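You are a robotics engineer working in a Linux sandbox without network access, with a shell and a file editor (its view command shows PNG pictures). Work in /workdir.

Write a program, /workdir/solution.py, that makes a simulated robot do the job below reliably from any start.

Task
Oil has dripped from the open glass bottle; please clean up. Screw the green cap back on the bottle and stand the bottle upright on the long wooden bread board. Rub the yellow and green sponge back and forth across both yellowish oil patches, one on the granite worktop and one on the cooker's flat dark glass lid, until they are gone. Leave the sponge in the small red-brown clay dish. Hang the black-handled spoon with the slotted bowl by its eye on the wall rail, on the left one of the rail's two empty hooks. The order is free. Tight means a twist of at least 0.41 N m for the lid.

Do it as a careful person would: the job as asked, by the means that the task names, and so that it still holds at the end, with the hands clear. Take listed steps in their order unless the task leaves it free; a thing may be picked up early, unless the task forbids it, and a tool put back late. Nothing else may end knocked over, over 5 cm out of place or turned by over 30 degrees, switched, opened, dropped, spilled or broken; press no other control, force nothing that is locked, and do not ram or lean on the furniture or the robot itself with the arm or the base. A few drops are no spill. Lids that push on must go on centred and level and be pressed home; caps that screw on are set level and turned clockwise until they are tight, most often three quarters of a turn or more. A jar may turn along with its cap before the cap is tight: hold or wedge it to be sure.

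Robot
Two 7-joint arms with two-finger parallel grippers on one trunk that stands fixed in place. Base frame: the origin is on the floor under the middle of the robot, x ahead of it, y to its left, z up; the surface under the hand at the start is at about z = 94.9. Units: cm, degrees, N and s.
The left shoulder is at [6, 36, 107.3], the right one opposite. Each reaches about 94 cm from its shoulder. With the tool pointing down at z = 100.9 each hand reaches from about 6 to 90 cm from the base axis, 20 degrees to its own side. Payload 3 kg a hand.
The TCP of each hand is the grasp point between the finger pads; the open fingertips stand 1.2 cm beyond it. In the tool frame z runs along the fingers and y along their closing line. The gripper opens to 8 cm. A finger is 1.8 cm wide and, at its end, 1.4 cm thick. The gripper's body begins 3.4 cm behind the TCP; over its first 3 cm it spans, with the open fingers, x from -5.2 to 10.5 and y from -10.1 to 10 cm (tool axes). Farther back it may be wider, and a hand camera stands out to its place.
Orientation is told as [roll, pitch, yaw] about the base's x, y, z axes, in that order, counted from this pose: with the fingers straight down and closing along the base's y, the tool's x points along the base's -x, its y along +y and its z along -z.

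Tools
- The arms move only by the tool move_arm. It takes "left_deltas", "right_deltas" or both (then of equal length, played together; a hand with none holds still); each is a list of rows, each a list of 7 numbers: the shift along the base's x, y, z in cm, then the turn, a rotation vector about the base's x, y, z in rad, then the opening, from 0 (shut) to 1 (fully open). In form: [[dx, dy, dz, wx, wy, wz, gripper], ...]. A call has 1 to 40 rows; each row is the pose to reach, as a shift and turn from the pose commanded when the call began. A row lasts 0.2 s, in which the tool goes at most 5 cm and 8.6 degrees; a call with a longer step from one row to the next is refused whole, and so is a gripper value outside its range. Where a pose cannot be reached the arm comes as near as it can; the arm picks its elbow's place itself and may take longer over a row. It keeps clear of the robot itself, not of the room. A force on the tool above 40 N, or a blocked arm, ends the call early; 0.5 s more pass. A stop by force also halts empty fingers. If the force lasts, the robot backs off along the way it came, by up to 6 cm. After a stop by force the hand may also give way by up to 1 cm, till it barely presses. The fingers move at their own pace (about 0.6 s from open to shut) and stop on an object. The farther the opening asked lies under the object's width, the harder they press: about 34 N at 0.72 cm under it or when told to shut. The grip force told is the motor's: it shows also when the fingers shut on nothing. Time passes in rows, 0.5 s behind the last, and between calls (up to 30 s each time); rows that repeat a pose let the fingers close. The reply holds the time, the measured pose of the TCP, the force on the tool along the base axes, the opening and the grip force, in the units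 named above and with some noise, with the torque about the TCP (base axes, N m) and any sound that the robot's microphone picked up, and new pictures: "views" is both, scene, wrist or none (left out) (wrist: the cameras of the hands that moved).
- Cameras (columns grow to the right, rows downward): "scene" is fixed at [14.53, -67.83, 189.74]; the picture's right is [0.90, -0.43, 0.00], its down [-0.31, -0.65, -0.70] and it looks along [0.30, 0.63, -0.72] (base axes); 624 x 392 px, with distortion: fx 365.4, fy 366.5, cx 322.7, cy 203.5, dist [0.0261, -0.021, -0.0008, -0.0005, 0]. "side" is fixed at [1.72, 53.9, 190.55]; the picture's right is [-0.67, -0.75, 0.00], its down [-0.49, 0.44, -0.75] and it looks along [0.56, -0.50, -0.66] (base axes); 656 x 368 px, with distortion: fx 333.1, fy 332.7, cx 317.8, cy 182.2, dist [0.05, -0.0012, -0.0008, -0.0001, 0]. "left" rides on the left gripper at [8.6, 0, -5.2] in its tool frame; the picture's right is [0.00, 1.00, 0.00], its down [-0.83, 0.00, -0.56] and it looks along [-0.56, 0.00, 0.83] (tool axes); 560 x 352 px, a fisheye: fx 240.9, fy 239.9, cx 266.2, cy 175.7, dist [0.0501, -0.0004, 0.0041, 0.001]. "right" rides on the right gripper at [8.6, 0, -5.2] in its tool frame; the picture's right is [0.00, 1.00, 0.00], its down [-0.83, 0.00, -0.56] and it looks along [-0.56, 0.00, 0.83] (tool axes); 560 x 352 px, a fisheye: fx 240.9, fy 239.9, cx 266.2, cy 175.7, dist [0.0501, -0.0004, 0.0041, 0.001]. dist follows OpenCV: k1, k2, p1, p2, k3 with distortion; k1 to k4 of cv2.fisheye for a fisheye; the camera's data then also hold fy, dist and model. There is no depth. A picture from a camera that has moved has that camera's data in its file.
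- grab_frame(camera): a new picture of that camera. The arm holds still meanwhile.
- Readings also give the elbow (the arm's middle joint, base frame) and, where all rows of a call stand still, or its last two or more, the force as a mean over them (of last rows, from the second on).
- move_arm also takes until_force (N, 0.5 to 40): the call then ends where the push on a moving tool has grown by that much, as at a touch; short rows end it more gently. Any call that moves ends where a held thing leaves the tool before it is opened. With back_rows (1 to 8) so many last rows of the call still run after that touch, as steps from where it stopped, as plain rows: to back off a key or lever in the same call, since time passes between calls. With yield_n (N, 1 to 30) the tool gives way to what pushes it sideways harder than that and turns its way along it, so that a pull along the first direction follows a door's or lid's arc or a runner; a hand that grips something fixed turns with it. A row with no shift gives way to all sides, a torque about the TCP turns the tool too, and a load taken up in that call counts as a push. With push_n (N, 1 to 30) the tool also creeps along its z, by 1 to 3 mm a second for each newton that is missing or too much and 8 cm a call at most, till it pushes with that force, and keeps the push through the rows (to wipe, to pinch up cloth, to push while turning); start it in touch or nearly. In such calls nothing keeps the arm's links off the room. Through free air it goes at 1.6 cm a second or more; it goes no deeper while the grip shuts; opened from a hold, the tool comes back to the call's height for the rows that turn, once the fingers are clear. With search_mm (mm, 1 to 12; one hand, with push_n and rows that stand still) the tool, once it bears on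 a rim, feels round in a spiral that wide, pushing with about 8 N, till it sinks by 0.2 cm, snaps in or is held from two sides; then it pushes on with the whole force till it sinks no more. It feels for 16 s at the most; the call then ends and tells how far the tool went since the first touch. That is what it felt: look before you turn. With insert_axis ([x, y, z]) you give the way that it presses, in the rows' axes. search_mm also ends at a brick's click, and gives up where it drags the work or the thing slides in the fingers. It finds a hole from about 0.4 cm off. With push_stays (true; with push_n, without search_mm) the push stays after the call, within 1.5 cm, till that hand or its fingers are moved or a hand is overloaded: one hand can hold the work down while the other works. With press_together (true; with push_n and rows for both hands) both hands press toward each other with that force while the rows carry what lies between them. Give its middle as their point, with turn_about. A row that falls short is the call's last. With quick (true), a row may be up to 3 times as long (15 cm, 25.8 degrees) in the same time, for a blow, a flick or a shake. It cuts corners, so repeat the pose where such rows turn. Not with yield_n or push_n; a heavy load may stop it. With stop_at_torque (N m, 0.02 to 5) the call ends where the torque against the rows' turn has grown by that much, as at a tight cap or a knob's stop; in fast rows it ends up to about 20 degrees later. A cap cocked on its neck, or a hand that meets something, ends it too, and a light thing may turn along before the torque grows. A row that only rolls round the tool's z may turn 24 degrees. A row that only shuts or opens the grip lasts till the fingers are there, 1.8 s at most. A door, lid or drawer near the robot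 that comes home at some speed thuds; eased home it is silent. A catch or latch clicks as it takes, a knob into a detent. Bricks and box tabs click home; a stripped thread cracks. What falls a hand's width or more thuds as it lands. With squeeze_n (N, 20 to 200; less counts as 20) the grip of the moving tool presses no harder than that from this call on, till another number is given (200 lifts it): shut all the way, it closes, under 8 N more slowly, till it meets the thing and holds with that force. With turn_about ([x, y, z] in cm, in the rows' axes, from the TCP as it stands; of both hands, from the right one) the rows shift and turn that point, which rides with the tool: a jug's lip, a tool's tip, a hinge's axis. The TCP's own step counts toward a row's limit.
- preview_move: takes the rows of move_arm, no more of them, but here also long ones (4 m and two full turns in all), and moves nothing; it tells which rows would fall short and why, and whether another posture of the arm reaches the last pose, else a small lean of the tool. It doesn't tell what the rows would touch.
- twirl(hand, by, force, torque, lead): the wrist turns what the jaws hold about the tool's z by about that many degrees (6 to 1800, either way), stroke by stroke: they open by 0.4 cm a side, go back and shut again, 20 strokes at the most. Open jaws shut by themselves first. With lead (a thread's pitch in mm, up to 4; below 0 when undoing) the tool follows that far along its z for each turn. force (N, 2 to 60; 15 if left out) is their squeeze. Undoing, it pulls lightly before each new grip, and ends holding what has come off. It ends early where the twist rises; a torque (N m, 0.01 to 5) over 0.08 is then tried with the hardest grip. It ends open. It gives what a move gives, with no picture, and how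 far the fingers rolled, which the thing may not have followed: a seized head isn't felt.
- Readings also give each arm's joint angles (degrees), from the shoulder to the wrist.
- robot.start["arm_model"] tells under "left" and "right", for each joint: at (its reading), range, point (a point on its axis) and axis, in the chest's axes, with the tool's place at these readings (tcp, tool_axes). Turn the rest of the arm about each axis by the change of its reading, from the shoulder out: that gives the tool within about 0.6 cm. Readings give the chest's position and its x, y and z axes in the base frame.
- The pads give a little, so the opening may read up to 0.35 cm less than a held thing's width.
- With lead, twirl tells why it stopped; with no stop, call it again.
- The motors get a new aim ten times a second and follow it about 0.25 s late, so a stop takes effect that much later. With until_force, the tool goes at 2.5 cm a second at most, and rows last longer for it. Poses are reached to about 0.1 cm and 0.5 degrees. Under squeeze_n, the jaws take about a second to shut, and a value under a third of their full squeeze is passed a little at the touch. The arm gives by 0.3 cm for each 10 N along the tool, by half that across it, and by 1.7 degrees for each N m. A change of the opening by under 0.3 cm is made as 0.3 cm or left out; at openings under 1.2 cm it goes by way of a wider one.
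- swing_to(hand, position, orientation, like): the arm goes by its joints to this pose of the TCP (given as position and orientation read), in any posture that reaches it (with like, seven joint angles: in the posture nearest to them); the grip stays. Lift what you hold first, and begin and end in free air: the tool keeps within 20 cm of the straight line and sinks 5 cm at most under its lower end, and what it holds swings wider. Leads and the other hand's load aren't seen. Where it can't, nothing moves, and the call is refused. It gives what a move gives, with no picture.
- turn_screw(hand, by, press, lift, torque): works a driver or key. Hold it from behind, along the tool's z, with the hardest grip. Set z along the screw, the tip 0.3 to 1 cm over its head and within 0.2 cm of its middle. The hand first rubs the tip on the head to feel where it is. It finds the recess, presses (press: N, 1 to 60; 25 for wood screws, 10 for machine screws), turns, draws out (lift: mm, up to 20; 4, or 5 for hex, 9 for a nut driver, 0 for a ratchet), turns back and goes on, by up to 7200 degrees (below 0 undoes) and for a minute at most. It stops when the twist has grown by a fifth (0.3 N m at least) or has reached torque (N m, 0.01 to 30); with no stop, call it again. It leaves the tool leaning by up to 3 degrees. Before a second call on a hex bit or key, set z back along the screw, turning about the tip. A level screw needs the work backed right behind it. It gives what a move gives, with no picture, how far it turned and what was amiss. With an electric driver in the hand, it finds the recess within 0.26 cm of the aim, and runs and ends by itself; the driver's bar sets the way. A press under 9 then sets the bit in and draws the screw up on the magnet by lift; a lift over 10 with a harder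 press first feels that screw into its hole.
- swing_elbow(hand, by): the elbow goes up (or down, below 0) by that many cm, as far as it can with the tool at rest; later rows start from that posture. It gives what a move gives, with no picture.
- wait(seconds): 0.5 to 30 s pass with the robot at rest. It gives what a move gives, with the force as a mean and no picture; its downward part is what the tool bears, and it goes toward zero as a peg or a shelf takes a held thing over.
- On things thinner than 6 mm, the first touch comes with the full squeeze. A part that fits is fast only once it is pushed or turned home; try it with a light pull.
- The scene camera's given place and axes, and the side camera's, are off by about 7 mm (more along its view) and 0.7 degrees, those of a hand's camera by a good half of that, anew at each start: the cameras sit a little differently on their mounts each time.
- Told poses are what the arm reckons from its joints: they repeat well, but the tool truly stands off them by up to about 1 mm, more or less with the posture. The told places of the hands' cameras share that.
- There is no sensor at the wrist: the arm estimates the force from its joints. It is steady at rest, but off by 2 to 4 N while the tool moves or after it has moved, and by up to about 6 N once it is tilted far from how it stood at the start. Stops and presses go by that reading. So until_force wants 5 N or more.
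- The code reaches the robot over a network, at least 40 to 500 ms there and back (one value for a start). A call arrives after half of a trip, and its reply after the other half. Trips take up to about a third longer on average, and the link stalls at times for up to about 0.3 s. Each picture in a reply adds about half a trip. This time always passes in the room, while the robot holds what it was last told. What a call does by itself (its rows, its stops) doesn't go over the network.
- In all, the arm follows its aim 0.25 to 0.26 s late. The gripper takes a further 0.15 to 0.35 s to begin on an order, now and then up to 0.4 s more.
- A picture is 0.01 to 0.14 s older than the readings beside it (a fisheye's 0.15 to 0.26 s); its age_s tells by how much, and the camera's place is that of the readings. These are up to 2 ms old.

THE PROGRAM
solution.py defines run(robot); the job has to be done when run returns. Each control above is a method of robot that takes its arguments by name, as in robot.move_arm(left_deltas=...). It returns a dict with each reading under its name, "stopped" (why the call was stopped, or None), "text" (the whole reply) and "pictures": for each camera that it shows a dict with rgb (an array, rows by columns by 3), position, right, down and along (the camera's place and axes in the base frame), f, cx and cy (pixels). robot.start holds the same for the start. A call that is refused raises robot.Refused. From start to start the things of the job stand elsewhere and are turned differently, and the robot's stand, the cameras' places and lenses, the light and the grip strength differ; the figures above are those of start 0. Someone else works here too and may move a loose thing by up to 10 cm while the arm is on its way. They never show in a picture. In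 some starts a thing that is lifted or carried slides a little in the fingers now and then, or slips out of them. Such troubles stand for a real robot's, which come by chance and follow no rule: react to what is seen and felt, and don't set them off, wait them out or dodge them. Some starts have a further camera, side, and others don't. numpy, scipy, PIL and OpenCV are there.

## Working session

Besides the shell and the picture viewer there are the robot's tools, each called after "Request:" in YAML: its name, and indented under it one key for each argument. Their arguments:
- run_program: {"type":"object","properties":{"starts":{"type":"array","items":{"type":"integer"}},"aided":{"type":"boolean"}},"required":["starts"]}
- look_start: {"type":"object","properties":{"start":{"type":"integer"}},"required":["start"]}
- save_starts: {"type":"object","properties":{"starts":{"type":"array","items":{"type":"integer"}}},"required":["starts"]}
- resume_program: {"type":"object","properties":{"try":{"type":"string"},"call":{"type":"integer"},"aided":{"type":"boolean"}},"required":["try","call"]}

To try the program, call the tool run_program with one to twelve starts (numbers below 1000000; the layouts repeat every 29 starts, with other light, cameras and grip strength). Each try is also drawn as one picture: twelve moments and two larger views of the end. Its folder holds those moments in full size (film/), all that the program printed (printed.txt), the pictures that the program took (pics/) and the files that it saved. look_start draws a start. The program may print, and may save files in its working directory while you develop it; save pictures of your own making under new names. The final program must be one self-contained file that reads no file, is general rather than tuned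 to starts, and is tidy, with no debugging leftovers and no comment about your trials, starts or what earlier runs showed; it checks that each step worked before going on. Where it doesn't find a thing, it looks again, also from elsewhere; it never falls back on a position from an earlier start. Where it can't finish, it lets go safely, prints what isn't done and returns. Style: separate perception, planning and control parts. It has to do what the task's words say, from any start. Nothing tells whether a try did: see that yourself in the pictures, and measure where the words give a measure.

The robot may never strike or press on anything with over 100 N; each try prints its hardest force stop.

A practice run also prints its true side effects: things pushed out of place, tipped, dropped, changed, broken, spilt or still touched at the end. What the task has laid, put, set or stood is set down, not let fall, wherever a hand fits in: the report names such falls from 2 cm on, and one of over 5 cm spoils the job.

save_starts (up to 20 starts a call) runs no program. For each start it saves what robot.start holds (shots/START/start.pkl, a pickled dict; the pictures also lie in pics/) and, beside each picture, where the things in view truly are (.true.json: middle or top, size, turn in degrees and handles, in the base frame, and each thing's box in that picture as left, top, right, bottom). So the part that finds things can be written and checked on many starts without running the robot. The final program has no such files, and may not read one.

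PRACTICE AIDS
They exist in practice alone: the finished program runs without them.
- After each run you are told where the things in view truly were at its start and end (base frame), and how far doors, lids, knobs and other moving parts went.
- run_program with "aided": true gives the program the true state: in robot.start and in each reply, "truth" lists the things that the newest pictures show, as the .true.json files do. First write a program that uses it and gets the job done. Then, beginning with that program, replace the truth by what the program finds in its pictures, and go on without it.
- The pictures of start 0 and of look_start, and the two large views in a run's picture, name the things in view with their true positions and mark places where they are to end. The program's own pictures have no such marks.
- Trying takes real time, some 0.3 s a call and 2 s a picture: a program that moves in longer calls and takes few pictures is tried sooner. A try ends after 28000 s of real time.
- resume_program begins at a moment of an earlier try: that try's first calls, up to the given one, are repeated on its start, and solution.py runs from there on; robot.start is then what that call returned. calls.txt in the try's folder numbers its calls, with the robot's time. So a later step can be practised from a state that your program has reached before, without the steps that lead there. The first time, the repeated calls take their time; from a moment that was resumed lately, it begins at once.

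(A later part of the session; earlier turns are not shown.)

```bash
cd /workdir; cat src/d_rail.py src/e_held.py src/f_plan.py
```

```text
# ======================================================================================
# Perception: the wall rail
# ======================================================================================

def rail_plane(view):
    """A point in the plane through the camera and the wall rail, a long dark bar along y."""
    sheet = Sheet([WALL_DISTANCE, 0, 0], EZ, EY, (130, 155), (-18, 22), 0.1)
    level = np.median(np.log(view.sample(sheet.points).mean(axis=-1) + 15), axis=1)
    level = ndimage.uniform_filter1d(level, int(2 * RAIL_RADIUS / sheet.step) | 1)
    apart = int(3 * RAIL_RADIUS / sheet.step)
    contrast = np.minimum(np.roll(level, apart), np.roll(level, -apart)) - level
    row = np.argmax(contrast[apart:-apart]) + apart
    if contrast[row] < 0.4:
        return None
    (offset,), _ = peak(-level[row - 4:row + 5])
    return sheet.place([row - 4 + offset, 0])


def rail_profile(view, point, x, ys):
    """Along the rail, were it this far ahead: its height, and how brightly the hooks' loops stand out on it."""
    z = view.position[2] + (point[2] - view.position[2]) * (x - view.position[0]) / (point[0] - view.position[0])
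    strip = np.stack(np.broadcast_arrays(x, ys, z + np.array([[-0.2], [0.0], [0.2]])), axis=-1)
    level = np.log(view.sample(strip).mean(axis=(0, 2)) + 15)
    bar = ndimage.grey_opening(level, int(1.4 / (ys[1] - ys[0])))
    dark = bar < np.median(bar[np.abs(ys) < 18]) + 0.75
    return z, (level - bar) * ndimage.binary_opening(dark, np.ones(len(ys) // 4))


def handle_edges(view, crook):
    """How strongly long upright edges, as of a hanging utensil, show under a hook."""
    strip = Sheet(crook, -EZ, EY, (3.0, 13.0), (-1.3, 1.3), 0.1)
    level = np.log(view.sample(strip.points).mean(axis=-1) + 15)
    across, along = np.diff(level, axis=1), np.diff(level, axis=0)[:, 8:-8]
    return np.abs(np.median(across, axis=0)).mean() / (np.abs(along).mean() + 0.005)


def find_hook(views):
    """The front of the rail at the left one of its two empty hooks."""
    planes = [(view, point) for view in views if (point := rail_plane(view)) is not None]
    if len({view.hand for view, _ in planes}) < 2:
        return None
    xs, ys = WALL_DISTANCE + np.arange(-15, 15, 0.25), np.arange(-45, 45, 0.05)

    def loops_at(x):
        heights, loops = zip(*(rail_profile(view, point, x, ys) for view, point in planes))
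        return np.mean(heights), ndimage.gaussian_filter1d(np.mean(loops, axis=0), 3)

    (index,), _ = peak(np.array([(loops_at(x)[1] ** 2).sum() for x in xs]))
    x = np.interp(index, np.arange(len(xs)), xs)
    z, loops = loops_at(x)
    found, _ = signal.find_peaks(loops, height=0.25 * loops.max(), distance=60)
    hooks = [np.array([x, ys[k], z]) for k in found]
    edges = np.array([np.median([handle_edges(view, hook + HOOK_CROOK) for view, _ in planes]) for hook in hooks])
    return hooks[np.argsort(edges)[:2].max()] if len(hooks) > 2 else None


def spoon_hangs(view, hook):
    """Whether the black handle shows straight under the hook."""
    strip = Sheet(hook + HOOK_CROOK, -EZ, EY, (3.5, 12.5), (-3.0, 3.0), 0.1)
    level = np.percentile(view.sample(strip.points).max(axis=-1), 75, axis=0)
    return level[15:-15].min() < 0.55 * np.percentile(level, 80)


# ======================================================================================
# Perception: things in the hand
# ======================================================================================

def cap_in_hand(view, tool, depth):
    """The middle of the held cap's lower rim in the tool's frame, if that lies `depth` beyond the TCP."""
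    values, quality = fit_outline(view, cap_colour(view.rgb, least_green=0.0),
                                  lambda v: cylinder(tool.place([*v, depth]), CAP_RADIUS, -CAP_HEIGHT, tool.axes),
                                  np.zeros(2), (0.2, 0.1))
    return np.array([*values, depth]) if quality > 0.4 else None


def eye_pattern(scale, step):
    """A filter for the edge directions on the eight-sided eye, as against those just inside and outside it."""
    span = np.arange(-int(2.2 / step), int(2.2 / step) + 1) * step / scale
    offset = span[:, None] + 1j * span
    normal = np.exp(1j * (np.floor(np.angle(offset) / (np.pi / 4)) + 0.5) * np.pi / 4)
    off_wire = np.abs((offset / normal).real - EYE_RADIUS) - EYE_WIRE / 2
    wire, beside = off_wire < 0, (off_wire >= 0) & (off_wire < 0.15)
    return (wire / wire.sum() - 0.7 * beside / beside.sum()) / normal ** 2


def eye_in_hand(view, tool, depth):
    """The middle of the held spoon's eye in the tool's frame, sought about `depth` beyond the TCP."""
    sheet = Sheet(tool.place([0, 0, depth]), tool.axes[:, 0], tool.axes[:, 1], (2.5, 9.3), (-2.2, 2.2), 0.025)
    level = sheet.blur(np.log(view.sample(sheet.points).mean(axis=-1) + 15), 0.02)
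    along, across = np.gradient(level)
    slope = (along + 1j * across) * ndimage.minimum_filter(view.frames(sheet.points), 7)
    directions = slope ** 2 / (np.abs(slope) ** 2 + 0.02 ** 2)
    scales = np.arange(0.76, 1.35, 0.02)
    matches = [peak(signal.fftconvolve(directions, eye_pattern(scale, sheet.step), "same").real) for scale in scales]
    (place, score), scale = max(zip(matches, scales), key=lambda match: match[0][1])
    eye = view.position + (sheet.place(place) - view.position) / scale
    return (eye - tool.position) @ tool.axes if score > 0.27 else None


# ======================================================================================
# Planning: reach and clearance
# ======================================================================================

SHOULDER = {hand: np.array([6.0, 36.0 * SIDE[hand], 107.3]) for hand in HANDS}
WRIST_BACK, WRIST_ASIDE = 20.7, 8.8
LEAST_STRETCH, FULL_STRETCH = 25.5, 70.6  # from shoulder to wrist, with some play left in the elbow
TRAVEL_LEVEL = BOARD_TOP + BOTTLE_HEIGHT + 5.5
CABINET_UNDERSIDE, CABINET_BEARING, CABINET_DISTANCE = 152.0, 70.0, 63.0  # the wall cabinet on the left

# Each thing is made of upright prisms: offset along its length, half sizes, rounding, top over its middle.
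PRISMS = {
    "bottle": [(0, (0, 0), BOTTLE_RADIUS, 19.5), (0, (0, 0), CAP_RADIUS, BOTTLE_HEIGHT + 0.4)],
    "cap": [(0, (0, 0), CAP_RADIUS, CAP_HEIGHT / 2)],
    "sponge": [(0, np.divide(SPONGE_SIZE[:2], 2), 0, SPONGE_SIZE[2] / 2)],
    "dish": [(0, (0, 0), DISH_RADIUS + 1.2, 0.3)],
    "board": [(0, np.divide(BOARD_SIZE[:2], 2), 0, 0.3)],
    "oil": [(0, (0, 0), 2.5, 0.0)],
    "spoon": [(5.0, (13.0, 0.3), 0.8, 0.5), (HANDLE_TO_BOWL, (1.0, 0), BOWL_RADIUS, 0.9)],
}


@dataclass
class Hold:
    """How a thing is taken from above."""
    offset: tuple  # the TCP from the thing's middle: along its length and up
    opening: float
    widths: tuple  # the least and the most that the grip reads when it holds the thing
    squeeze: float
    hover: float  # the height of the close look before the grip
    headroom: float = 1.4  # between the carried thing and what it passes over


HOLDS = {
    "bottle": Hold((0.0, BOTTLE_HEIGHT - 1.7), FULL_OPENING, (2.2, 3.6), 200, 7.0),
    "cap": Hold((0.0, CAP_HEIGHT / 2), 5.2, (2.85, 3.5), 200, 7.0),
    "sponge": Hold((0.0, 0.4), FULL_OPENING, (1.0, 5.0), 20, 10.5, 2.0),
    "spoon": Hold((-0.8, 0.6), 4.0, (1.2, 1.9), 200, 6.0),
}


def wrist_place(hand, pose):
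    flange = pose.drawn_back(WRIST_BACK).position
    aside = (SHOULDER[hand] - flange) @ pose.axes * (1, 1, 0)
    return flange + WRIST_ASIDE * pose.axes @ unit(aside)


def stretch(hand, pose):
    return distance(wrist_place(hand, pose), SHOULDER[hand])


def spare_reach(hand, pose):
    return min(FULL_STRETCH - stretch(hand, pose), stretch(hand, pose) - LEAST_STRETCH)


def fouls_cabinet(hand, pose):
    wrist = wrist_place(hand, pose)
    return wrist[2] > CABINET_UNDERSIDE - 10 and wrist @ heading(CABINET_BEARING) > CABINET_DISTANCE - 19


def within_reach(hand, pose):
    """The pose, drawn in towards the shoulder and out from under the wall cabinet as far as need be."""
    while stretch(hand, pose) > FULL_STRETCH:
        pose = pose.shifted(0.25 * unit(at_height(SHOULDER[hand] - pose.position, 0)))
    while fouls_cabinet(hand, pose):
        pose = pose.shifted(-0.25 * heading(CABINET_BEARING))
    return pose


def arm_balls(hand, pose, opening):
    """Balls that enclose fingers, hand, camera, wrist and forearm: a middle and a radius in each row."""
    local = [(8, 0, -6.6, 2.8), (4, 0, -9, 3), (0, 0, -12, 6), (0, 0, -18, 5.5), (0, 0, -24, 5.5)]
    local += [(x, y, -6.6, 3.2) for x in (-2, 0) for y in (-7, -3.5, 0, 3.5, 7)]
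    for side in (1, -1):
        local += [(0, side * (opening / 2 + 0.7), 0.3, 1.0), (0, side * (opening / 2 + 2.0), -2.2, 1.5)]
    local = np.array(local)
    wrist = wrist_place(hand, pose)
    forearm = [(*(wrist + along * unit(SHOULDER[hand] + 30 * EZ - wrist)), radius)
               for along, radius in ((0, 12), (10, 12), (22, 9))]
    return np.vstack([np.column_stack([pose.place(local[:, :3]), local[:, 3]]), forearm])


def footprint_balls(name, thing):
    """Balls that cover a thing where it would lie."""
    balls = []
    for offset, (half_length, half_width), rounding, _ in PRISMS[name]:
        for along in np.linspace(offset - half_length, offset + half_length, int(half_length) + 1):
            balls.append((*at_height(thing.centre + along * heading(thing.yaw), WORKTOP), half_width + rounding))
    return np.array(balls)


def outside(thing, half_sizes, points, offset=0.0):
    """How far points lie outside a level rectangle; below 0 inside it."""
    beyond = np.abs(((points - thing.centre) @ turn(EZ, thing.yaw))[..., :2] - (offset, 0)) - half_sizes
    return np.linalg.norm(np.maximum(beyond, 0), axis=-1) + np.minimum(beyond.max(axis=-1), 0)


def clearance(things, balls, but=()):
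    """The least gap between the balls and the things."""
    gaps = [100.0]
    for name, thing in things.items():
        for offset, half_sizes, rounding, top in PRISMS[name] if name not in but else ():
            aside = outside(thing, half_sizes, balls[:, :3], offset) - rounding
            over = balls[:, 2] - thing.centre[2] - top
            gap = np.where((aside > 0) & (over > 0), np.hypot(aside, over), np.maximum(aside, over))
            gaps.append((gap - balls[:, 3]).min())
    return min(gaps)


def along_path(poses, count=6):
    return [a.towards(b, share) for a, b in zip(poses, poses[1:]) for share in np.linspace(0, 1, count)]


def tool_yaw(hand, pose):
    """The yaw of a downward tool, counted within the turn that this hand's wrist allows."""
    middle = bearing(pose.position - SHOULDER[hand]) - 45 * SIDE[hand]
    return middle + wrap(bearing(pose.axes[:, 1]) - 90 - middle)


def route(things, hand, start, goal, but=()):
    """Poses that lead a downward tool to a goal: low where that is clear, else over the bottle's height."""
    halfway = (tool_yaw(hand, start) + tool_yaw(hand, goal)) / 2
    for level in (0, TRAVEL_LEVEL):
        level = min(max(level, start.position[2], goal.position[2]), TRAVEL_LEVEL)
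        first, last = (within_reach(hand, pose.at_height(max(level, pose.position[2]))) for pose in (start, goal))
        poses = [first, last, goal]
        if abs(halfway - tool_yaw(hand, start)) > 80:
            poses.insert(1, Pose((first.position + last.position) / 2, pointing_down(halfway)))
        balls = np.vstack([arm_balls(hand, pose, FULL_OPENING) for pose in along_path(poses[:-1], 12)])
        if clearance(things, balls, but) > 3.0:
            break
    return poses


# ======================================================================================
# Planning: the poses of the job
# ======================================================================================

def mirrored(x, y, z, pitch=0.0, yaw=0.0):
    """A pose of the left hand, and its mirror image for the right."""
    return {hand: Pose(np.array([x, SIDE[hand] * y, z], float), pointing_down(SIDE[hand] * yaw, pitch))
            for hand in HANDS}


READY = mirrored(40, 20, 127)
PARKED = {"left": mirrored(34, 42, 121)["left"], "right": mirrored(38, 57, 127)["right"]}
WORKTOP_VIEWS = [mirrored(48, 18, 127, 30), mirrored(45, 24, 127, 15, -75), READY, mirrored(48, 18, 127, 25, 75)]
FURTHER_WORKTOP_VIEWS = [mirrored(62, 16, 129, -8, -25), mirrored(64, 25, 129, -8), mirrored(36, 31, 127, 20), READY]
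RAIL_VIEWS = [mirrored(48, 22, 139, -55), mirrored(52, 14, 139, -55)]
FURTHER_RAIL_VIEWS = [mirrored(56, 18, 137, -55), mirrored(60, 14, 136, -60)]
HOLDER_SHORTFALL = 0.4  # the left TCP stays this far short of the bottle's axis, which keeps the palm off the glass


def hold_pose(name, thing, yaw):
    along, up = HOLDS[name].offset
    return Pose(thing.centre + along * heading(thing.yaw) + up * EZ, pointing_down(yaw))


def plan_grasp(things, hand, name):
    """The grasp from above that keeps clear of the other things with the least turn of the wrist."""
    thing = things[name]
    natural = 0.8 * bearing(thing.centre - SHOULDER[hand])
    yaws = {"spoon": [thing.yaw], "sponge": [thing.yaw, thing.yaw + 180]}.get(name, np.arange(-90, 91, 15))

    def merit(pose):
        gap = clearance(things, arm_balls(hand, pose, HOLDS[name].opening), but=[name])
        return min(gap, 1.2) - abs(tool_yaw(hand, pose) - natural) / 200

    return max((hold_pose(name, thing, yaw) for yaw in yaws), key=merit)


def plan_rest(things, name, hands):
    """A free place on the granite for a held thing, where these hands reach it."""
    held = things[name]
    yaws = {"spoon": (0, 30, 60, 90), "sponge": (0, 90)}.get(name, (0,))

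    def merit(place):
        reach = min(spare_reach(hand, hold_pose(name, place, 0).raised(HOLDS[name].hover)) for hand in hands)
        room = clearance(things, footprint_balls(name, place), but=[name])
        arms = min(clearance(things, arm_balls(hand, hold_pose(name, place, place.yaw).raised(3), FULL_OPENING), [name])
                   for hand in hands)
        return min(reach, room, arms, 5.0) - distance(place.centre, held.centre) / 40 - abs(place.yaw) / 200

    z = {"bottle": WORKTOP, "cap": WORKTOP + CAP_HEIGHT / 2, "sponge": WORKTOP + SPONGE_SIZE[2] / 2,
         "spoon": HANDLE_LEVEL}[name]
    return max((Thing(np.array([x, y, z]), yaw) for x in range(39, 64, 3) for y in range(-21, 28, 3) for yaw in yaws),
               key=merit)


def carry_height(things, name, goal):
    """How far a thing must be lifted from the worktop to pass over what lies on its way."""
    start = things[name]
    places = [Thing(start.centre + share * (goal.centre - start.centre), start.yaw + share * wrap(goal.yaw - start.yaw))
              for share in np.linspace(0, 1, 30)]
    balls = np.vstack([footprint_balls(name, place) for place in places])
    tops = [thing.centre[2] + PRISMS[other][-1][3] for other, thing in things.items()
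            if other not in (name, "bottle") and clearance({other: thing}, balls) < 3.0]
    return max(tops + [BOARD_TOP]) - WORKTOP + HOLDS[name].headroom


def board_places(board):
    """Places where the bottle stands well inside the board."""
    half_length, half_width = np.divide(BOARD_SIZE[:2], 2) - BOTTLE_RADIUS - 2.2
    return [Thing(at_height(board.centre + along * heading(board.yaw) + across * heading(board.yaw + 90), BOARD_TOP))
            for along in np.linspace(-half_length, half_length, 19)
            for across in np.linspace(-half_width, half_width, 7)]


def holder_path(bottle):
    """The left hand's way to a level grip round the bottle's body."""
    yaw = max(bearing(bottle.centre - SHOULDER["left"]) - 33, -80)
    grip = Pose(bottle.centre + 8.5 * EZ, pointing_level(yaw)).drawn_back(HOLDER_SHORTFALL)
    return [READY["left"].shifted(5 * EX + 4 * EY), grip.drawn_back(22).raised(12), grip.drawn_back(10), grip]


def plan_righting(tool, width, top):
    """How far the bottle leans towards the hand that holds its body, and the pose that tips it upright."""
    ahead = unit(at_height(tool.axes[:, 2], 0))
    past_fingertips = np.sqrt(max((BOTTLE_RADIUS - 0.15) ** 2 - (width / 2) ** 2, 0))
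    gripped = tool.place([0, 0, FINGERTIP + past_fingertips if past_fingertips else HOLDER_SHORTFALL])
    lean = np.degrees(np.arctan2((gripped - top) @ ahead, top[2] - gripped[2]))
    foot = gripped + (top - gripped) * (BOARD_TOP - gripped[2]) / (top[2] - gripped[2])
    pivot = foot - np.sign(lean) * BOTTLE_RADIUS * ahead
    wrist_room = 8.0 - np.degrees(np.arcsin(tool.axes[2, 2]))
    tipping = turn(np.cross(EZ, ahead), max(lean, -wrist_room))
    return lean, Pose(pivot + tipping @ (tool.position - pivot), tipping @ tool.axes)


def capper_pose(bottle):
    return Pose(bottle.centre + (BOTTLE_HEIGHT + 4.0) * EZ, pointing_down())


def watcher_pose(bottle):
    """A pose from which the right camera looks down on the bottle's top ahead of it."""
    yaw = bearing(bottle.centre - SHOULDER["right"])
    return Pose(bottle.centre - 3 * heading(yaw) + (BOTTLE_HEIGHT + 8) * EZ, pointing_down(yaw, -20))


def plan_capping_place(things):
    """Where on the board the left hand can hold the bottle and the right hand fetch and turn the cap."""
    board = things["board"]
    fetching = arm_balls("right", hold_pose("cap", things["cap"], 0), HOLDS["cap"].opening) if "cap" in things else None

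    def merit(place):
        room = clearance(things, footprint_balls("bottle", place), but=["bottle", "board"])
        if fetching is not None:
            room = min(room, clearance({"bottle": place}, fetching))
        inside = -outside(board, np.divide(BOARD_SIZE[:2], 2), place.centre) - BOTTLE_RADIUS
        reach = min(spare_reach("right", capper_pose(place)), spare_reach("left", holder_path(place)[-1]) - 2)
        return min(room, inside, reach) + 0.02 * (inside + reach)

    return max(board_places(board), key=merit)


def hanging_path(hand, hook):
    """The way on which the hand turns the spoon upright and brings its eye before the hook."""
    side, z = SIDE[hand], (hook + HOOK_TIP)[2] - HANDLE_TO_EYE - HOLDS["spoon"].offset[0]
    halfway = turn(unit(EX - EZ), 90 * side) @ DOWN
    steps = [((-37, 22), DOWN), ((-26, 14), halfway), ((-14, 6), pointing_level(0)), ((-6, 0), pointing_level(0))]
    return [Pose(at_height(hook + (x, side * y, 0), z - 2 * (axes is DOWN)), axes) for (x, y), axes in steps]


def lifting_path(hand, grasp, goal):
    """The way on which the hand draws the spoon out from under the hanging utensils and lifts it."""
    clear = grasp.raised(4.0).shifted(min(goal.position[0] - grasp.position[0], 0) * EX)
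    return [grasp.raised(3.0), clear, within_reach(hand, clear.at_height(goal.position[2]))]


def hanging_reach(hand, hook):
    return spare_reach(hand, hanging_path(hand, hook)[-1].shifted((5.3, 0, -1.7))) - 1.0


def plan_hanger(things, hook):
    """The hand that hangs the spoon: one that reaches the hook, and the spoon too if it can."""
    def merit(hand):
        fetching = spare_reach(hand, hold_pose("spoon", things["spoon"], 0))
        return hanging_reach(hand, hook) > 0, min(fetching, hanging_reach(hand, hook))

    return max(HANDS, key=merit)


def plan_final_place(things, hook):
    """Where on the board the capped bottle is out of the way of the work that follows."""
    balls = [arm_balls("right", PARKED["right"], FULL_OPENING)]
    if "sponge" in things:
        balls += [arm_balls("right", hold_pose("sponge", things["sponge"], yaw), FULL_OPENING) for yaw in (-60, 0, 60)]
    if "spoon" in things and hook is not None:
        hand = plan_hanger(things, hook)
        balls.append(arm_balls(hand, hold_pose("spoon", things["spoon"], things["spoon"].yaw), FULL_OPENING))
        path = hanging_path(hand, hook)
        for pose in along_path(path + [path[-1].shifted((6, 0, -2))]):
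            spoon = pose.place([(-along, 0, 0) for along in (10, 15, 20, 23)])
            balls += [arm_balls(hand, pose, FULL_OPENING), np.column_stack([spoon, np.full(4, BOWL_RADIUS)])]
    balls, bottle = np.vstack(balls), things["bottle"]
    deepest = max(things["board"].centre[0] + 1, bottle.centre[0])

    def merit(place):
        way = np.vstack([footprint_balls("bottle", Thing(xyz)) for xyz in np.linspace(bottle.centre, place.centre, 12)])
        room = min(clearance({"bottle": place}, balls), 3 * clearance(things, way, but=["bottle", "board"]))
        reach = spare_reach("left", holder_path(place)[-1])
        return min(room, 3 * reach, 7.0) - distance(place.centre, bottle.centre) / 30

    return max([bottle] + [place for place in board_places(things["board"]) if place.centre[0] <= deepest], key=merit)


def threading_pose(eye, depth, place):
    """The tool's pose with which the spoon hangs straight down and its eye is at this place."""
    tilt = np.degrees(np.arctan2(eye[2] - depth, eye[0]))
    axes = pointing_level(0) @ turn(EY, tilt)
    return Pose(place - axes @ eye, axes)


def plan_sponge_place(things):
    return Thing(at_height(things["dish"].centre, DISH_FLOOR + SPONGE_SIZE[2] / 2))


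def rubbing_strokes(patch):
    """The ends of strokes to and fro over the whole patch. They widen, to take up what earlier ones pushed aside."""
    low, high = patch.min(axis=0), patch.max(axis=0)
    middle = (low + high) / 2
    strokes = []
    for count, lane in enumerate((0.0, 0.0, 1.5, -1.5, -2.0, 2.0, 0.0)):
        beyond = 0.75 * count - 1.5
        strokes.append([(middle[0] + lane, low[1] - beyond), (middle[0] + lane, high[1] + beyond)])
    strokes[-1].append(middle)
    return strokes
```

```bash
cd /workdir; cat src/g_rig.py; sed -n 1,200p src/h_job.py
```

```text
# ======================================================================================
# Control: the arms
# ======================================================================================

ROW_TIME, ROW_TURN = 0.2, 8.0
MOST_ROWS, MOST_TURN = 40, 175.0  # in one call


def eased_shares(length):
    """Shares of a way that is `length` full rows long, with a gentle start and end."""
    for count in itertools.count(1):
        steps = np.minimum(np.minimum(np.arange(count) + 1, count - np.arange(count)), 3) / 3
        if steps.sum() >= length:
            return np.cumsum(steps) / steps.sum()


def rows_between(start, goal, speed):
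    turning = np.degrees(np.linalg.norm(rotation_between(start.axes, goal.axes)))
    length = max(distance(start.position, goal.position) / (speed * ROW_TIME), turning / ROW_TURN)
    return [start.towards(goal, share) for share in eased_shares(length)] if length > 0.002 else []


class Rig:
    """The robot, commanded in poses."""

    def __init__(self, robot):
        self.robot = robot
        self.reading = robot.start
        self.opening = {hand: FULL_OPENING for hand in HANDS}
        self.mount = {hand: np.zeros(6) for hand in HANDS}
        self.balance = {hand: np.ones(3) for hand in HANDS}
        self.ready_posture = {}

    def call(self, control, **arguments):
        try:
            self.reading = getattr(self.robot, control)(**arguments)
        except self.robot.Refused as refusal:
            raise Trouble(f"the robot refused to move: {refusal}") from None
        return self.reading

    def pose(self, hand):
        turned = Rotation.from_euler("xyz", self.reading[f"{hand}_orientation"], degrees=True).as_matrix()
        return Pose(np.array(self.reading[f"{hand}_position"], float), turned @ DOWN)

    def width(self, hand):
        return self.reading[f"{hand}_grip_width"]

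    def rows(self, hand, track):
        """As many rows as fit into one call, for a track that begins where the hand is."""
        rows, gripper = [], self.opening[hand] / FULL_OPENING
        for pose in track[1:MOST_ROWS + 1]:
            rotation = rotation_between(track[0].axes, pose.axes)
            if np.linalg.norm(rotation) > np.radians(MOST_TURN):
                break
            rows.append(np.hstack([pose.position - track[0].position, rotation, gripper]).tolist())
        return rows

    def play(self, tracks, **options):
        """Lead hands through equally many poses, a row each; the reason if that was stopped."""
        tracks = {hand: [self.pose(hand)] + track for hand, track in tracks.items()}
        while True:
            rows = {hand: self.rows(hand, track) for hand, track in tracks.items()}
            count = min(map(len, rows.values()))
            if count == 0:
                return None
            deltas = {f"{hand}_deltas": rows[hand][:count] for hand in rows}
            stopped = self.call("move_arm", **deltas, **options)["stopped"]
            if stopped:
                return stopped
            tracks = {hand: track[count:] for hand, track in tracks.items()}

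    def move(self, hand, *poses, speed=22.0, **options):
        legs = zip((self.pose(hand),) + poses, poses)
        track = [row for start, goal in legs for row in rows_between(start, goal, speed)]
        stopped = self.play({hand: track}, **options)
        if stopped or distance(self.pose(hand).position, poses[-1].position) > 2.0:
            raise Trouble(f"the {hand} arm didn't get where it was sent: {stopped or 'it fell short'}")

    def move_both(self, goals):
        tracks = {hand: rows_between(self.pose(hand), goal, 22.0) for hand, goal in goals.items()}
        count = max(map(len, tracks.values()))
        stopped = self.play({hand: track + [goals[hand]] * (count - len(track)) for hand, track in tracks.items()})
        if stopped:
            raise Trouble(f"the arms didn't get where they were sent: {stopped}")

    def get_ready(self):
        """Take both hands to their ready poses, and elbows that have wandered back to where they first were."""
        self.move_both(READY)
        for hand in HANDS:
            joints = np.array(self.reading[f"{hand}_joint angles"], float)
            posture = self.ready_posture.setdefault(hand, joints)
            if np.abs(joints - posture).max() > 14:
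                with suppress(Trouble):
                    self.call("swing_to", hand=hand, position=READY[hand].position.tolist(), orientation=[0, 0, 0],
                              like=posture.tolist())

    def feel(self, hand, goal, speed, force=6.0):
        """Go slowly towards a pose; whether a touch ended that."""
        start = self.pose(hand)
        count = min(int(distance(start.position, goal.position) / (speed * ROW_TIME)) + 1, MOST_ROWS)
        return bool(self.play({hand: [start.towards(goal, (n + 1) / count) for n in range(count)]}, until_force=force))

    def grip(self, hand, opening, squeeze=200):
        self.opening[hand] = opening
        self.play({hand: [self.pose(hand)] * 2}, squeeze_n=squeeze)

    def look(self, *hands):
        """What these hands' cameras see once the arms are at rest."""
        self.play({hand: [self.pose(hand)] for hand in hands}, views="wrist")
        return [View(hand, self.reading["pictures"][hand], self.mount[hand], self.balance[hand]) for hand in hands]

    def calibrate(self, views):
        self.mount = calibrate_mounts(views)
        self.balance = {hand: calibrate_balance([view for view in views if view.hand == hand]) for hand in HANDS}
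        for view in views:
            view.rgb *= self.balance[view.hand]


# ======================================================================================
# Control: the job
# ======================================================================================

ATTEMPTS = 7
CAP_TORQUES = (0.6, 0.55, 0.5)  # N m; the later ones serve if a grip slips under the first
OPENING_IN_DISH = 6.9
THINGS = ("board", "dish", "bottle", "cap", "sponge", "spoon")
SURFACES = {"granite": False, "cooker lid": True}


class Job:
    """The steps of the job. Each starts from what was last seen and raises Trouble if it fails."""

    def __init__(self, robot):
        self.rig = Rig(robot)
        self.calibrated = False
        self.things = {}
        self.held = {}
        self.hook = None
        self.patches = {}
        self.wiped = set()
        self.cap_state = "off"

    # ---------------------------------------------------------------------------- looking

    def views_from(self, stations):
        views = []
        for station in stations:
            self.rig.move_both(station)
            views += self.rig.look(*HANDS)
        return views

    def support_under(self, place):
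        """The level of what bears a thing at this place."""
        board, dish = self.things.get("board"), self.things.get("dish")
        if board and outside(board, np.divide(BOARD_SIZE[:2], 2), place) < 0:
            return BOARD_TOP
        return DISH_FLOOR if dish and distance(place[:2], dish.centre[:2]) < DISH_RADIUS else WORKTOP

    def find(self, name, views):
        known = self.things.get(name)
        if name == "spoon":
            return find_spoon(views, known if len(views) == 1 else None)
        if name not in ("bottle", "sponge"):
            return {"board": find_board, "dish": find_dish, "cap": find_cap}[name](views)
        finder = find_sponge if name == "sponge" else find_bottle if self.cap_state == "off" else find_capped_bottle
        level = self.support_under(known.centre) if known else WORKTOP
        thing = finder(views, level)
        if thing and self.support_under(thing.centre) != level:
            return finder(views, self.support_under(thing.centre))
        return thing

    def survey(self, names, surfaces=()):
        """Find things and oil patches from above; what is missing is sought from further places."""
        names, surfaces, views = list(names), list(surfaces), []
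        self.rig.get_ready()
        for stations in (WORKTOP_VIEWS, FURTHER_WORKTOP_VIEWS):
            views += self.views_from(stations)
            if not self.calibrated:
                self.rig.calibrate(views)
                self.calibrated = True
            found = {name: self.find(name, views) for name in names}
            self.things.update({name: thing for name, thing in found.items() if thing})
            names = [name for name in names if not found[name]]
            found = {surface: find_patch(views, SURFACES[surface]) for surface in surfaces}
            self.patches.update({surface: patch for surface, patch in found.items() if patch is not None})
            surfaces = [surface for surface in surfaces if found[surface] is None]
            if not names and not surfaces:
                break
        if "granite" in self.patches:
            self.things["oil"] = Thing(self.patches["granite"].mean(axis=0))
        self.rig.get_ready()
        return views

    def survey_rail(self):
        views = []
        for stations in (RAIL_VIEWS, FURTHER_RAIL_VIEWS):
            views += self.views_from(stations)
            self.hook = find_hook(views)
            if self.hook is not None:
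                break
        self.rig.get_ready()

    def known(self, name):
        if name not in self.things:
            raise Trouble(f"the {name} wasn't found")
        return self.things[name]

    def look_again(self, hand, name):
        """Find a thing anew with one camera; whether it is still where it was thought to be."""
        before, thing = self.known(name), self.find(name, self.rig.look(hand))
        if thing is None:
            raise Trouble(f"the {name} isn't where it was")
        self.things[name] = thing
        turned = name in ("sponge", "spoon") and abs(wrap(thing.yaw - before.yaw, 180)) > 8
        return distance(thing.centre, before.centre) < 1.2 and not turned

    # --------------------------------------------------------------------------- handling

    def go(self, hand, goal):
        """Take a downward hand to a pose in free air."""
        start, goal = self.rig.pose(hand), within_reach(hand, goal)
        self.rig.move(hand, *route(self.things, hand, start, goal, self.held.values()))

    def park(self, hand):
        if distance(self.rig.pose(hand).position, PARKED[hand].position) > 2.0:
            self.go(hand, PARKED[hand])

    def holds(self, hand):
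        least, most = HOLDS[self.held[hand]].widths
        return least < self.rig.width(hand) < most

    def check_hold(self, hand):
        if not self.holds(hand):
            raise Trouble(f"the {self.held[hand]} isn't in the {hand} hand as it should be")

    def opening_for(self, name):
        return OPENING_IN_DISH if self.support_under(self.known(name).centre) == DISH_FLOOR else HOLDS[name].opening

    def hover_over(self, hand, name):
        """Bring the open hand over a thing, following it till a close look shows it in place."""
        self.rig.opening[hand] = self.opening_for(name)
        self.park(OTHER[hand])
        for _ in range(4):
            self.go(hand, plan_grasp(self.things, hand, name).raised(HOLDS[name].hover))
            if self.look_again(hand, name):
                return
        raise Trouble(f"the {name} is somewhere else at each look")

    def take(self, hand, name):
        self.hover_over(hand, name)
        grasp = plan_grasp(self.things, hand, name)
        if spare_reach(hand, grasp) < -0.6:
            raise Trouble(f"the {name} is out of the {hand} hand's reach")
        self.rig.move(hand, grasp.raised(3.0), speed=10.0)
        self.rig.feel(hand, grasp, 2.5, force=9.0)
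        if distance(self.rig.pose(hand).position, grasp.position) > 0.8:
            raise Trouble(f"the fingers met something on their way round the {name}")
        self.held[hand] = name
        self.rig.grip(hand, 0.0, HOLDS[name].squeeze)
        self.check_hold(hand)

    def carry(self, hand, place):
        """Take the held thing, low, to above a place; the tool's pose with which it would rest there."""
        name, tool = self.held[hand], self.rig.pose(hand)
        goal = hold_pose(name, place, place.yaw)
        level = goal.position[2] - self.support_under(place.centre) + WORKTOP + carry_height(self.things, name, place)
        above_goal = within_reach(hand, goal.at_height(level))
        self.rig.move(hand, *route(self.things, hand, tool, above_goal, set(PRISMS) - {"bottle"} | {name}), speed=14.0)
        self.things[name] = place
        self.check_hold(hand)
        return goal

    def put_down(self, hand, goal):
        """Lower the held thing till it is borne, let go and rise."""
        name = self.held[hand]
        self.rig.move(hand, goal.raised(1.4), speed=10.0)
        if not self.rig.feel(hand, goal.raised(-1.0), 1.0):
            raise Trouble(f"nothing bears the {name}")
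        self.check_hold(hand)
        if name == "bottle":
            self.rig.grip(hand, self.rig.width(hand) + 1.0)
        in_dish = self.support_under(goal.position) == DISH_FLOOR
        self.rig.grip(hand, OPENING_IN_DISH if in_dish else HOLDS[name].opening)
        del self.held[hand]
        self.rig.move(hand, goal.raised(3.0), within_reach(hand, goal.raised(HOLDS[name].hover)), speed=12.0)

    def lay_aside(self, hand, hands):
        self.put_down(hand, self.carry(hand, plan_rest(self.things, self.held[hand], hands)))

    def fetch(self, hand, name):
        """Take a thing; if it lies too far off, the other hand brings it nearer first."""
        if spare_reach(hand, hold_pose(name, self.known(name), 0).raised(3.0 * (name == "bottle"))) < 0:
            self.take(OTHER[hand], name)
            self.lay_aside(OTHER[hand], HANDS)
        self.take(hand, name)

    def carry_onto(self, hand, support, plan):
        """Carry the held thing to its planned place on the board or the dish, wherever that now stands."""
        for _ in range(3):
            goal = self.carry(hand, plan(self.things))
            before = self.things[support]
            seen = find_past_load(*self.rig.look(hand), support, before)
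            if seen is None:
                break
            if distance(seen.centre, before.centre) < 1.3:
                return goal
            self.things[support] = seen
        raise Trouble(f"the {support} isn't where it was")

    def let_go(self, hand):
        """Set down what the hand holds, open it and take it out of the way."""
        if hand in self.held and self.holds(hand):
            with suppress(Trouble):
                self.lay_aside(hand, [hand])
        if hand in self.held and self.rig.width(hand) > 0.3:
            for _ in range(3):
                if self.rig.feel(hand, self.rig.pose(hand).at_height(WORKTOP + FINGERTIP), 2.5):
                    break
```

```bash
cd /workdir; sed -n 200,470p src/h_job.py; cat mkshift.py; cat dev/t_shift.py; cat dev/wrap.py
```

```text
                    break
        self.held.pop(hand, None)
        if self.rig.opening[hand] == 0.0:
            self.rig.grip(hand, min(self.rig.width(hand) + 4.5, FULL_OPENING))
        self.go(hand, PARKED[hand])

    # ------------------------------------------------------------------------- the bottle

    def stand_bottle_on_board(self):
        self.known("board")
        self.fetch("right", "bottle")
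        self.put_down("right", self.carry_onto("right", "board", plan_capping_place))
        if not self.look_again("right", "bottle"):
            raise Trouble("the bottle doesn't stand where it was set down")

    @contextmanager
    def bottle_held(self):
        """The left hand grips the bottle's body, while the right hand watches from above."""
        try:
            self.go("left", holder_path(self.things["bottle"])[0])
            self.rig.opening["left"] = FULL_OPENING
            self.rig.move("left", *holder_path(self.things["bottle"])[1:3])
            if not self.look_again("right", "bottle"):
                raise Trouble("the bottle has moved")
            grip = holder_path(self.things["bottle"])[-1]
            self.rig.move("left", grip.drawn_back(5.0), speed=12.0)
            if self.rig.feel("left", grip, 2.5, force=9.0):
                raise Trouble("the fingers met the bottle on their way round it")
            self.rig.grip("left", 0.0)
            if abs(self.rig.width("left") - 2 * BOTTLE_RADIUS) > 0.6:
                raise Trouble("the left hand missed the bottle")
            yield
        finally:
            tool = self.rig.pose("left")
            if self.rig.opening["left"] == 0.0:
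                self.rig.grip("left", FULL_OPENING)
            self.rig.move("left", tool.drawn_back(8.0), speed=10.0)
            clear = tool.drawn_back(20.0).at_height(BOARD_TOP + 20.5)
            self.rig.move("left", clear, holder_path(self.things["bottle"])[0])

    def set_cap_on(self, depth, gripped):
        """Centre the held cap on the bottle's mouth and lower it onto the thread."""
        (view,), tool = self.rig.look("right"), self.rig.pose("right")
        bottle, rim = self.find("bottle", [view]), cap_in_hand(view, tool, depth)
        if bottle is None or rim is None or distance(rim, gripped) > 0.35:
            raise Trouble("the cap has slid in the fingers")
        self.things["bottle"] = bottle
        on_mouth = Pose(bottle.centre + BOTTLE_HEIGHT * EZ - DOWN @ rim, DOWN)
        self.rig.move("right", on_mouth.raised(0.6), speed=5.0)
        self.rig.feel("right", on_mouth.raised(-1.6), 0.7)
        if self.rig.pose("right").position[2] > on_mouth.position[2] - 0.45:
            self.rig.play({"right": [self.rig.pose("right")] * 2}, push_n=8, search_mm=5)
        self.check_hold("right")
        if not 0.45 < on_mouth.position[2] - self.rig.pose("right").position[2] < 1.5:
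            raise Trouble("the cap didn't go onto the bottle's mouth")
        del self.held["right"], self.things["cap"]
        self.cap_state = "on"

    def tighten_cap(self):
        for torque in CAP_TORQUES:
            stopped = self.rig.call("twirl", hand="right", by=720, force=30, torque=torque, lead=3)["stopped"]
            self.rig.opening["right"] = HOLDS["cap"].opening
            if stopped and "rose to the torque" in stopped:
                self.cap_state = "tight"
                return
        raise Trouble("the cap didn't get tight")

    def right_bottle(self):
        """See from above whether the bottle has come to lean in the left hand, and if so tip it upright."""
        self.things["bottle"] = Thing(at_height(self.rig.pose("left").position, BOARD_TOP))
        self.go("right", watcher_pose(self.things["bottle"]))
        for _ in range(3):
            self.look_again("right", "bottle")
            top = self.things["bottle"].centre + BOTTLE_HEIGHT * EZ
            lean, upright = plan_righting(self.rig.pose("left"), self.rig.width("left"), top)
            if abs(lean) < 4:
                return
            self.rig.move("left", upright, speed=2.0)

    def shift_bottle(self, place):
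        """With the left hand's grip, stand the bottle at another place on the board."""
        goal = holder_path(place)[-1]
        self.park("right")
        try:
            self.rig.move("left", self.rig.pose("left").raised(1.0), goal.raised(1.0), speed=10.0)
            self.rig.feel("left", goal.raised(-0.4), 0.7)
        finally:
            self.right_bottle()

    def cap_bottle(self):
        if self.cap_state == "off":
            self.known("cap")
            if distance(self.known("bottle").centre, plan_capping_place(self.things).centre) > 3.0:
                self.stand_bottle_on_board()
            self.fetch("right", "cap")
            (view,), tool = self.rig.look("right"), self.rig.pose("right")
            depth = tool.position[2] - self.things["cap"].centre[2] + CAP_HEIGHT / 2
            gripped = cap_in_hand(view, tool, depth)
            if gripped is None or abs(gripped[0]) > 0.6:
                raise Trouble("the cap isn't in the middle of the fingers")
        self.go("right", (watcher_pose if self.cap_state == "tight" else capper_pose)(self.things["bottle"]))
        self.look_again("right", "bottle")
        with self.bottle_held():
            try:
                if self.cap_state == "off":
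                    self.set_cap_on(depth, gripped)
                elif self.cap_state == "on":
                    self.look_again("right", "bottle")
                    self.rig.move("right", capper_pose(self.things["bottle"]).raised(-3.5), speed=4.0)
                if self.cap_state == "on":
                    self.tighten_cap()
            finally:
                tool, level = self.rig.pose("right"), capper_pose(self.things["bottle"]).position[2]
                self.rig.move("right", tool.at_height(max(level, tool.position[2])), speed=8.0)
            place = plan_final_place(self.things, self.hook)
            if distance(place.centre, self.things["bottle"].centre) > 1.0:
                self.shift_bottle(place)
        self.park("left")
        self.go("right", watcher_pose(self.things["bottle"]))
        self.look_again("right", "bottle")
        if distance(place.centre, self.things["bottle"].centre) > 2.5:
            raise Trouble("the bottle has come to stand beside its place")

    # ------------------------------------------------------------------------- the sponge

    def keep_fingertips_clear(self, surface_level, grip_level):
        """Rubbing works the sponge up between the fingers: grip it anew before they reach the surface."""
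        tool = self.rig.pose("right")
        if tool.position[2] < surface_level + FINGERTIP + 0.3:
            self.rig.grip("right", FULL_OPENING)
            self.rig.move("right", tool.raised(2.0), speed=6.0)
            self.rig.move("right", tool.at_height(grip_level), speed=4.0)
            self.rig.grip("right", 0.0, HOLDS["sponge"].squeeze)
            self.check_hold("right")

    def rub(self, patch):
        place = Thing(patch.mean(axis=0) + SPONGE_SIZE[2] / 2 * EZ)
        goal = self.carry("right", place)
        self.rig.move("right", goal.raised(1.0), speed=10.0)
        if not self.rig.feel("right", goal.raised(-1.3), 1.0):
            raise Trouble("the sponge didn't meet the surface")
        self.check_hold("right")
        for ends in rubbing_strokes(patch):
            self.keep_fingertips_clear(patch[0, 2], goal.position[2] + 0.15)
            z = self.rig.pose("right").position[2]
            self.rig.move("right", *(Pose(at_height(end, z), goal.axes) for end in ends), speed=15.0, push_n=7)
            self.things["sponge"] = Thing(at_height(ends[-1], place.centre[2]))
            self.check_hold("right")

    def wipe_patches(self):
        oily = [surface for surface in reversed(SURFACES) if surface in self.patches and surface not in self.wiped]
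        if oily:
            self.fetch("right", "sponge")
            for surface in oily:
                self.rub(self.patches[surface])
            self.lay_aside("right", HANDS)
            self.go("right", READY["right"])
            views = self.survey(["dish", "sponge"])
            self.wiped.update(name for name in oily if oil_left(views, self.patches[name], SURFACES[name]) < 0.5)
        for surface in SURFACES:
            if surface not in self.wiped:
                state = "isn't gone" if surface in self.patches else "wasn't found"
                raise Trouble(f"the oil on the {surface} {state}")

    def sponge_is_stowed(self):
        off = self.known("sponge").centre - plan_sponge_place(self.things).centre
        return np.linalg.norm(off) < 2.0 and abs(off[2]) < 0.5

    def stow_sponge(self):
        self.known("dish")
        if self.sponge_is_stowed():
            self.hover_over("left", "sponge")
        if not self.sponge_is_stowed():
            self.fetch("left", "sponge")
            self.put_down("left", self.carry_onto("left", "dish", plan_sponge_place))
            self.look_again("left", "sponge")
        if not self.sponge_is_stowed():
            raise Trouble("the sponge doesn't lie flat in the dish")

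    # -------------------------------------------------------------------------- the spoon

    def thread_eye(self, hand, depth):
        """Pass the eye over the hook's tip and lower it into the crook; whether the hook bears it."""
        (view,), tool = self.rig.look(hand), self.rig.pose(hand)
        eye = eye_in_hand(view, tool, depth)
        if eye is None or abs(eye[2] - depth) > 1.3:
            raise Trouble("the spoon has turned in the fingers")
        tip, crook = self.hook + HOOK_TIP, self.hook + HOOK_CROOK
        places = tip - 1.5 * EX, tip + 0.3 * EX, crook + 0.3 * EZ, crook - 1.4 * EZ
        before, over_tip, over_crook, under_crook = (threading_pose(eye, depth, place) for place in places)
        self.rig.move(hand, before, speed=5.0)
        if not self.rig.feel(hand, over_tip, 1.5, force=8.0) and not self.rig.feel(hand, over_crook, 1.5, force=8.0):
            if self.rig.feel(hand, under_crook, 0.6):
                self.check_hold(hand)
                return True
            self.rig.move(hand, over_crook, over_tip, speed=2.0)
        self.rig.move(hand, before, tool, speed=3.0)
        return False

    def hang_spoon(self):
        if self.hook is None:
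            self.survey_rail()
        if self.hook is None:
            raise Trouble("the hook wasn't found")
        self.known("spoon")
        hand = plan_hanger(self.things, self.hook)
        path = hanging_path(hand, self.hook)
        self.fetch(hand, "spoon")
        depth = self.rig.pose(hand).position[2] - self.things["spoon"].centre[2]
        self.rig.move(hand, *lifting_path(hand, self.rig.pose(hand), path[0]), speed=14.0)
        self.check_hold(hand)
        self.go(hand, path[0])
        try:
            self.rig.move(hand, *path[1:])
            if not any(self.thread_eye(hand, depth) for _ in range(2)):
                raise Trouble("the spoon's eye didn't go over the hook")
            self.rig.grip(hand, HOLDS["spoon"].opening)
            del self.held[hand]
            self.rig.move(hand, self.rig.pose(hand).drawn_back(4.0), path[-1].drawn_back(6.0), speed=8.0)
            if not any(spoon_hangs(*self.rig.look(hand), self.hook) for _ in range(4)):
                raise Trouble("the spoon doesn't hang on its hook")
        finally:
            here = self.rig.pose(hand).position
            self.rig.move(hand, *[pose for pose in path[:0:-1] if pose.position[0] < here[0]], path[0])

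    # -------------------------------------------------------------------------- the whole

    def attempt(self, step, names):
        """Do a step; after trouble, let go, look round and try again. The last trouble if it stays undone."""
        trouble = None
        for _ in range(ATTEMPTS):
            try:
                if trouble:
                    self.survey([name for name in names if name != "cap" or self.cap_state == "off"],
                                SURFACES.keys() - self.patches.keys())
                step()
                return None
            except Exception as error:  # whatever went wrong, the hands have to be made safe
                trouble = error
                print(f"Trouble: {trouble}.")
                for hand in sorted(HANDS, key=self.held.__contains__):
                    with suppress(Trouble):
                        self.let_go(hand)
        return trouble

    def look_round(self):
        self.rig.move_both(mirrored(32, 22, 138))
        self.survey(THINGS, SURFACES)
        self.survey_rail()

    def do(self):
        """Do the whole job; a list of what isn't done."""
        self.attempt(self.look_round, [])
        steps = [
            ("the bottle isn't capped and on the board", self.cap_bottle, ["board", "dish", "bottle", "cap", "sponge"]),
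            ("the oil isn't wiped up", self.wipe_patches, ["dish", "sponge"]),
            ("the sponge isn't in the dish", self.stow_sponge, ["dish", "sponge"]),
            ("the spoon isn't on its hook", self.hang_spoon, ["dish", "spoon"]),
        ]
        troubles = [(failure, self.attempt(step, names)) for failure, step, names in steps]
        return [f"{failure} ({trouble})" for failure, trouble in troubles if trouble]


def run(robot):
    undone = Job(robot).do()
    print("Not done: " + "; ".join(undone) + "." if undone else "The job is done.")
from dv import *
d,lift=sys.argv[1],sys.argv[2];survey('runs/'+d);m,b=pickle.load(open('v/runs_%s_cal.pkl'%d,'rb'))
import re
p=re.search(r'plan_final_place \(\((\[.*?\])',open('runs/%s/log.txt'%d).read())[1]
os.system('./build.sh; cat dev/t_shift.py >> solution.py')
open('solution.py','a').write('CAL=[{h:np.array(v) for h,v in x.items()} for x in %r]\nPLACE=%s\nLIFT=%s\n'%([{h:v.tolist() for h,v in x.items()} for x in (m,b)],p,lift))


def run(robot):
    import pickle
    j = Job(_Proxy(robot)); r = j.rig; r.opening.update(left=0.0, right=5.2); j.cap_state = 'tight'
    r.mount, r.balance = CAL
    def tell(tag):
        r.play({h: [r.pose(h)] * 3 for h in HANDS}, views='both')
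        _print(tag, r.pose('left').position, r.pose('left').axes[:, 2], r.width('left'), r.reading['left_force'], [(t['name'][-6:], t['centre'], t.get('tilt')) for t in r.reading['truth'] if t['name'] in ('lid', 'screw-top oil bottle')])
    place = Thing(np.array(PLACE)); goal = holder_path(place)[-1]; j.things['board'] = Thing(np.array(PLACE) - (0, 10, 0), 90)
    r.move('left', r.pose('left').raised(LIFT), goal.raised(LIFT), speed=10.0)
    tell('moved'); j.things['bottle'] = place
    r.feel('left', goal.raised(-0.4), 0.7); tell('down')
    j.right_bottle(); tell('righted')
    r.grip('left', 8.0); tell('open'); r.move('left', r.pose('left').drawn_back(8), speed=10); tell('back')


# ---- development logging ----
import traceback as _tb, time as _time
np.set_printoptions(precision=2, suppress=True, linewidth=250)
def _log(*a):
    with open('log.txt', 'a') as f: print(*a, file=f)
class _Proxy:
    def __init__(s, r): s.r = r; s.start = r.start; s.Refused = r.Refused; s.n = 0; s.T = {}; s.truth(r.start)
    def truth(s, r):
        for t in r.get('truth') or []:
            if not any(k in t['name'] for k in ('bottle', 'sponge', 'dish', 'board', 'slotted', 'lid')) or 'rail' in t['name']: continue
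            c = np.array(list(t.get('centre', t.get('top'))) + [t.get('tilt', 0) / 10, t.get('yaw', 0) / 30])
            if t['name'] not in s.T or np.abs(c - s.T[t['name']]).max() > 0.15:
                s.T[t['name']] = c; _log('      T', t['name'].split()[-1], c[:3], 'tilt', t.get('tilt'), 'yaw', t.get('yaw'))
    def __getattr__(s, name):
        def f(**k):
            w = '/'.join(x.name for x in _tb.extract_stack() if x.name in dir(Job) + dir(Rig) and x.name not in ('do', 'attempt', 'play', 'call'))
            s.n += 1
            try: r = getattr(s.r, name)(**k)
            except Exception as e: _log(s.n, w, 'REFUSED', e); raise
            hs = [h for h in HANDS if h + '_deltas' in k or k.get('hand') == h]
            for h in hs:
                _log(s.n, 't%.1f' % r['time'], w, h[0].upper(), r[h + '_position'], r[h + '_orientation'], 'F', r[h + '_force'], 'M', r[h + '_ft_torque'], 'w', r[h + '_grip_width'], r[h + '_grasp_force'], 'q', np.round(r[h + '_joint angles']).astype(int), r['stopped'] or '', r.get('fingers rolled', ''))
            if 'search_mm' in k or name == 'twirl' or 'sound' in r['text'] or 'heard' in r['text']: _log('   >>', ' | '.join(l for l in r['text'].split('\n') if not l.startswith(('left_', 'right_', 'chest', 'time'))))
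            s.truth(r)
            return r
        return f
def _spy(name):
    g = globals()[name]
    def f(*a, **k):
        globals()['DBG'] = None; t = _time.process_time(); r = g(*a, **k); o = r
        if name == 'find_patch' and r is not None: o = (r.mean(0), np.ptp(r, axis=0))
        if isinstance(r, Thing): o = (r.centre, round(float(r.yaw), 1))
        d = globals()['DBG']
        if d is not None and name == 'find_patch': d = d[1]
        _log('    =', name, str(o).replace('array', ''), '' if d is None else str(d).replace('array', '').replace('np.float64', ''), '%.1fs' % (_time.process_time() - t)); return r
    globals()[name] = f
for _n in [n for n in list(globals()) if n.startswith(('find_', 'calibrate_', 'plan_')) and n != 'plan_grasp'] + ['oil_left', 'spoon_hangs', 'cap_in_hand', 'eye_in_hand']: _spy(_n)
_run = run
_print = print
def print(*a, **k):
    _print(*a, **k)
    if 'file' not in k: _log('!!', *a)
def run(robot):
    try:
        j = Job(_Proxy(robot)); print(j.do())
        j.park('left')
        for p in j.patches.values():
            j.go('right', Pose(p.mean(0) + (0, 3, 14), DOWN)); j.rig.look('right')
    except Exception: _log(_tb.format_exc()); raise
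```

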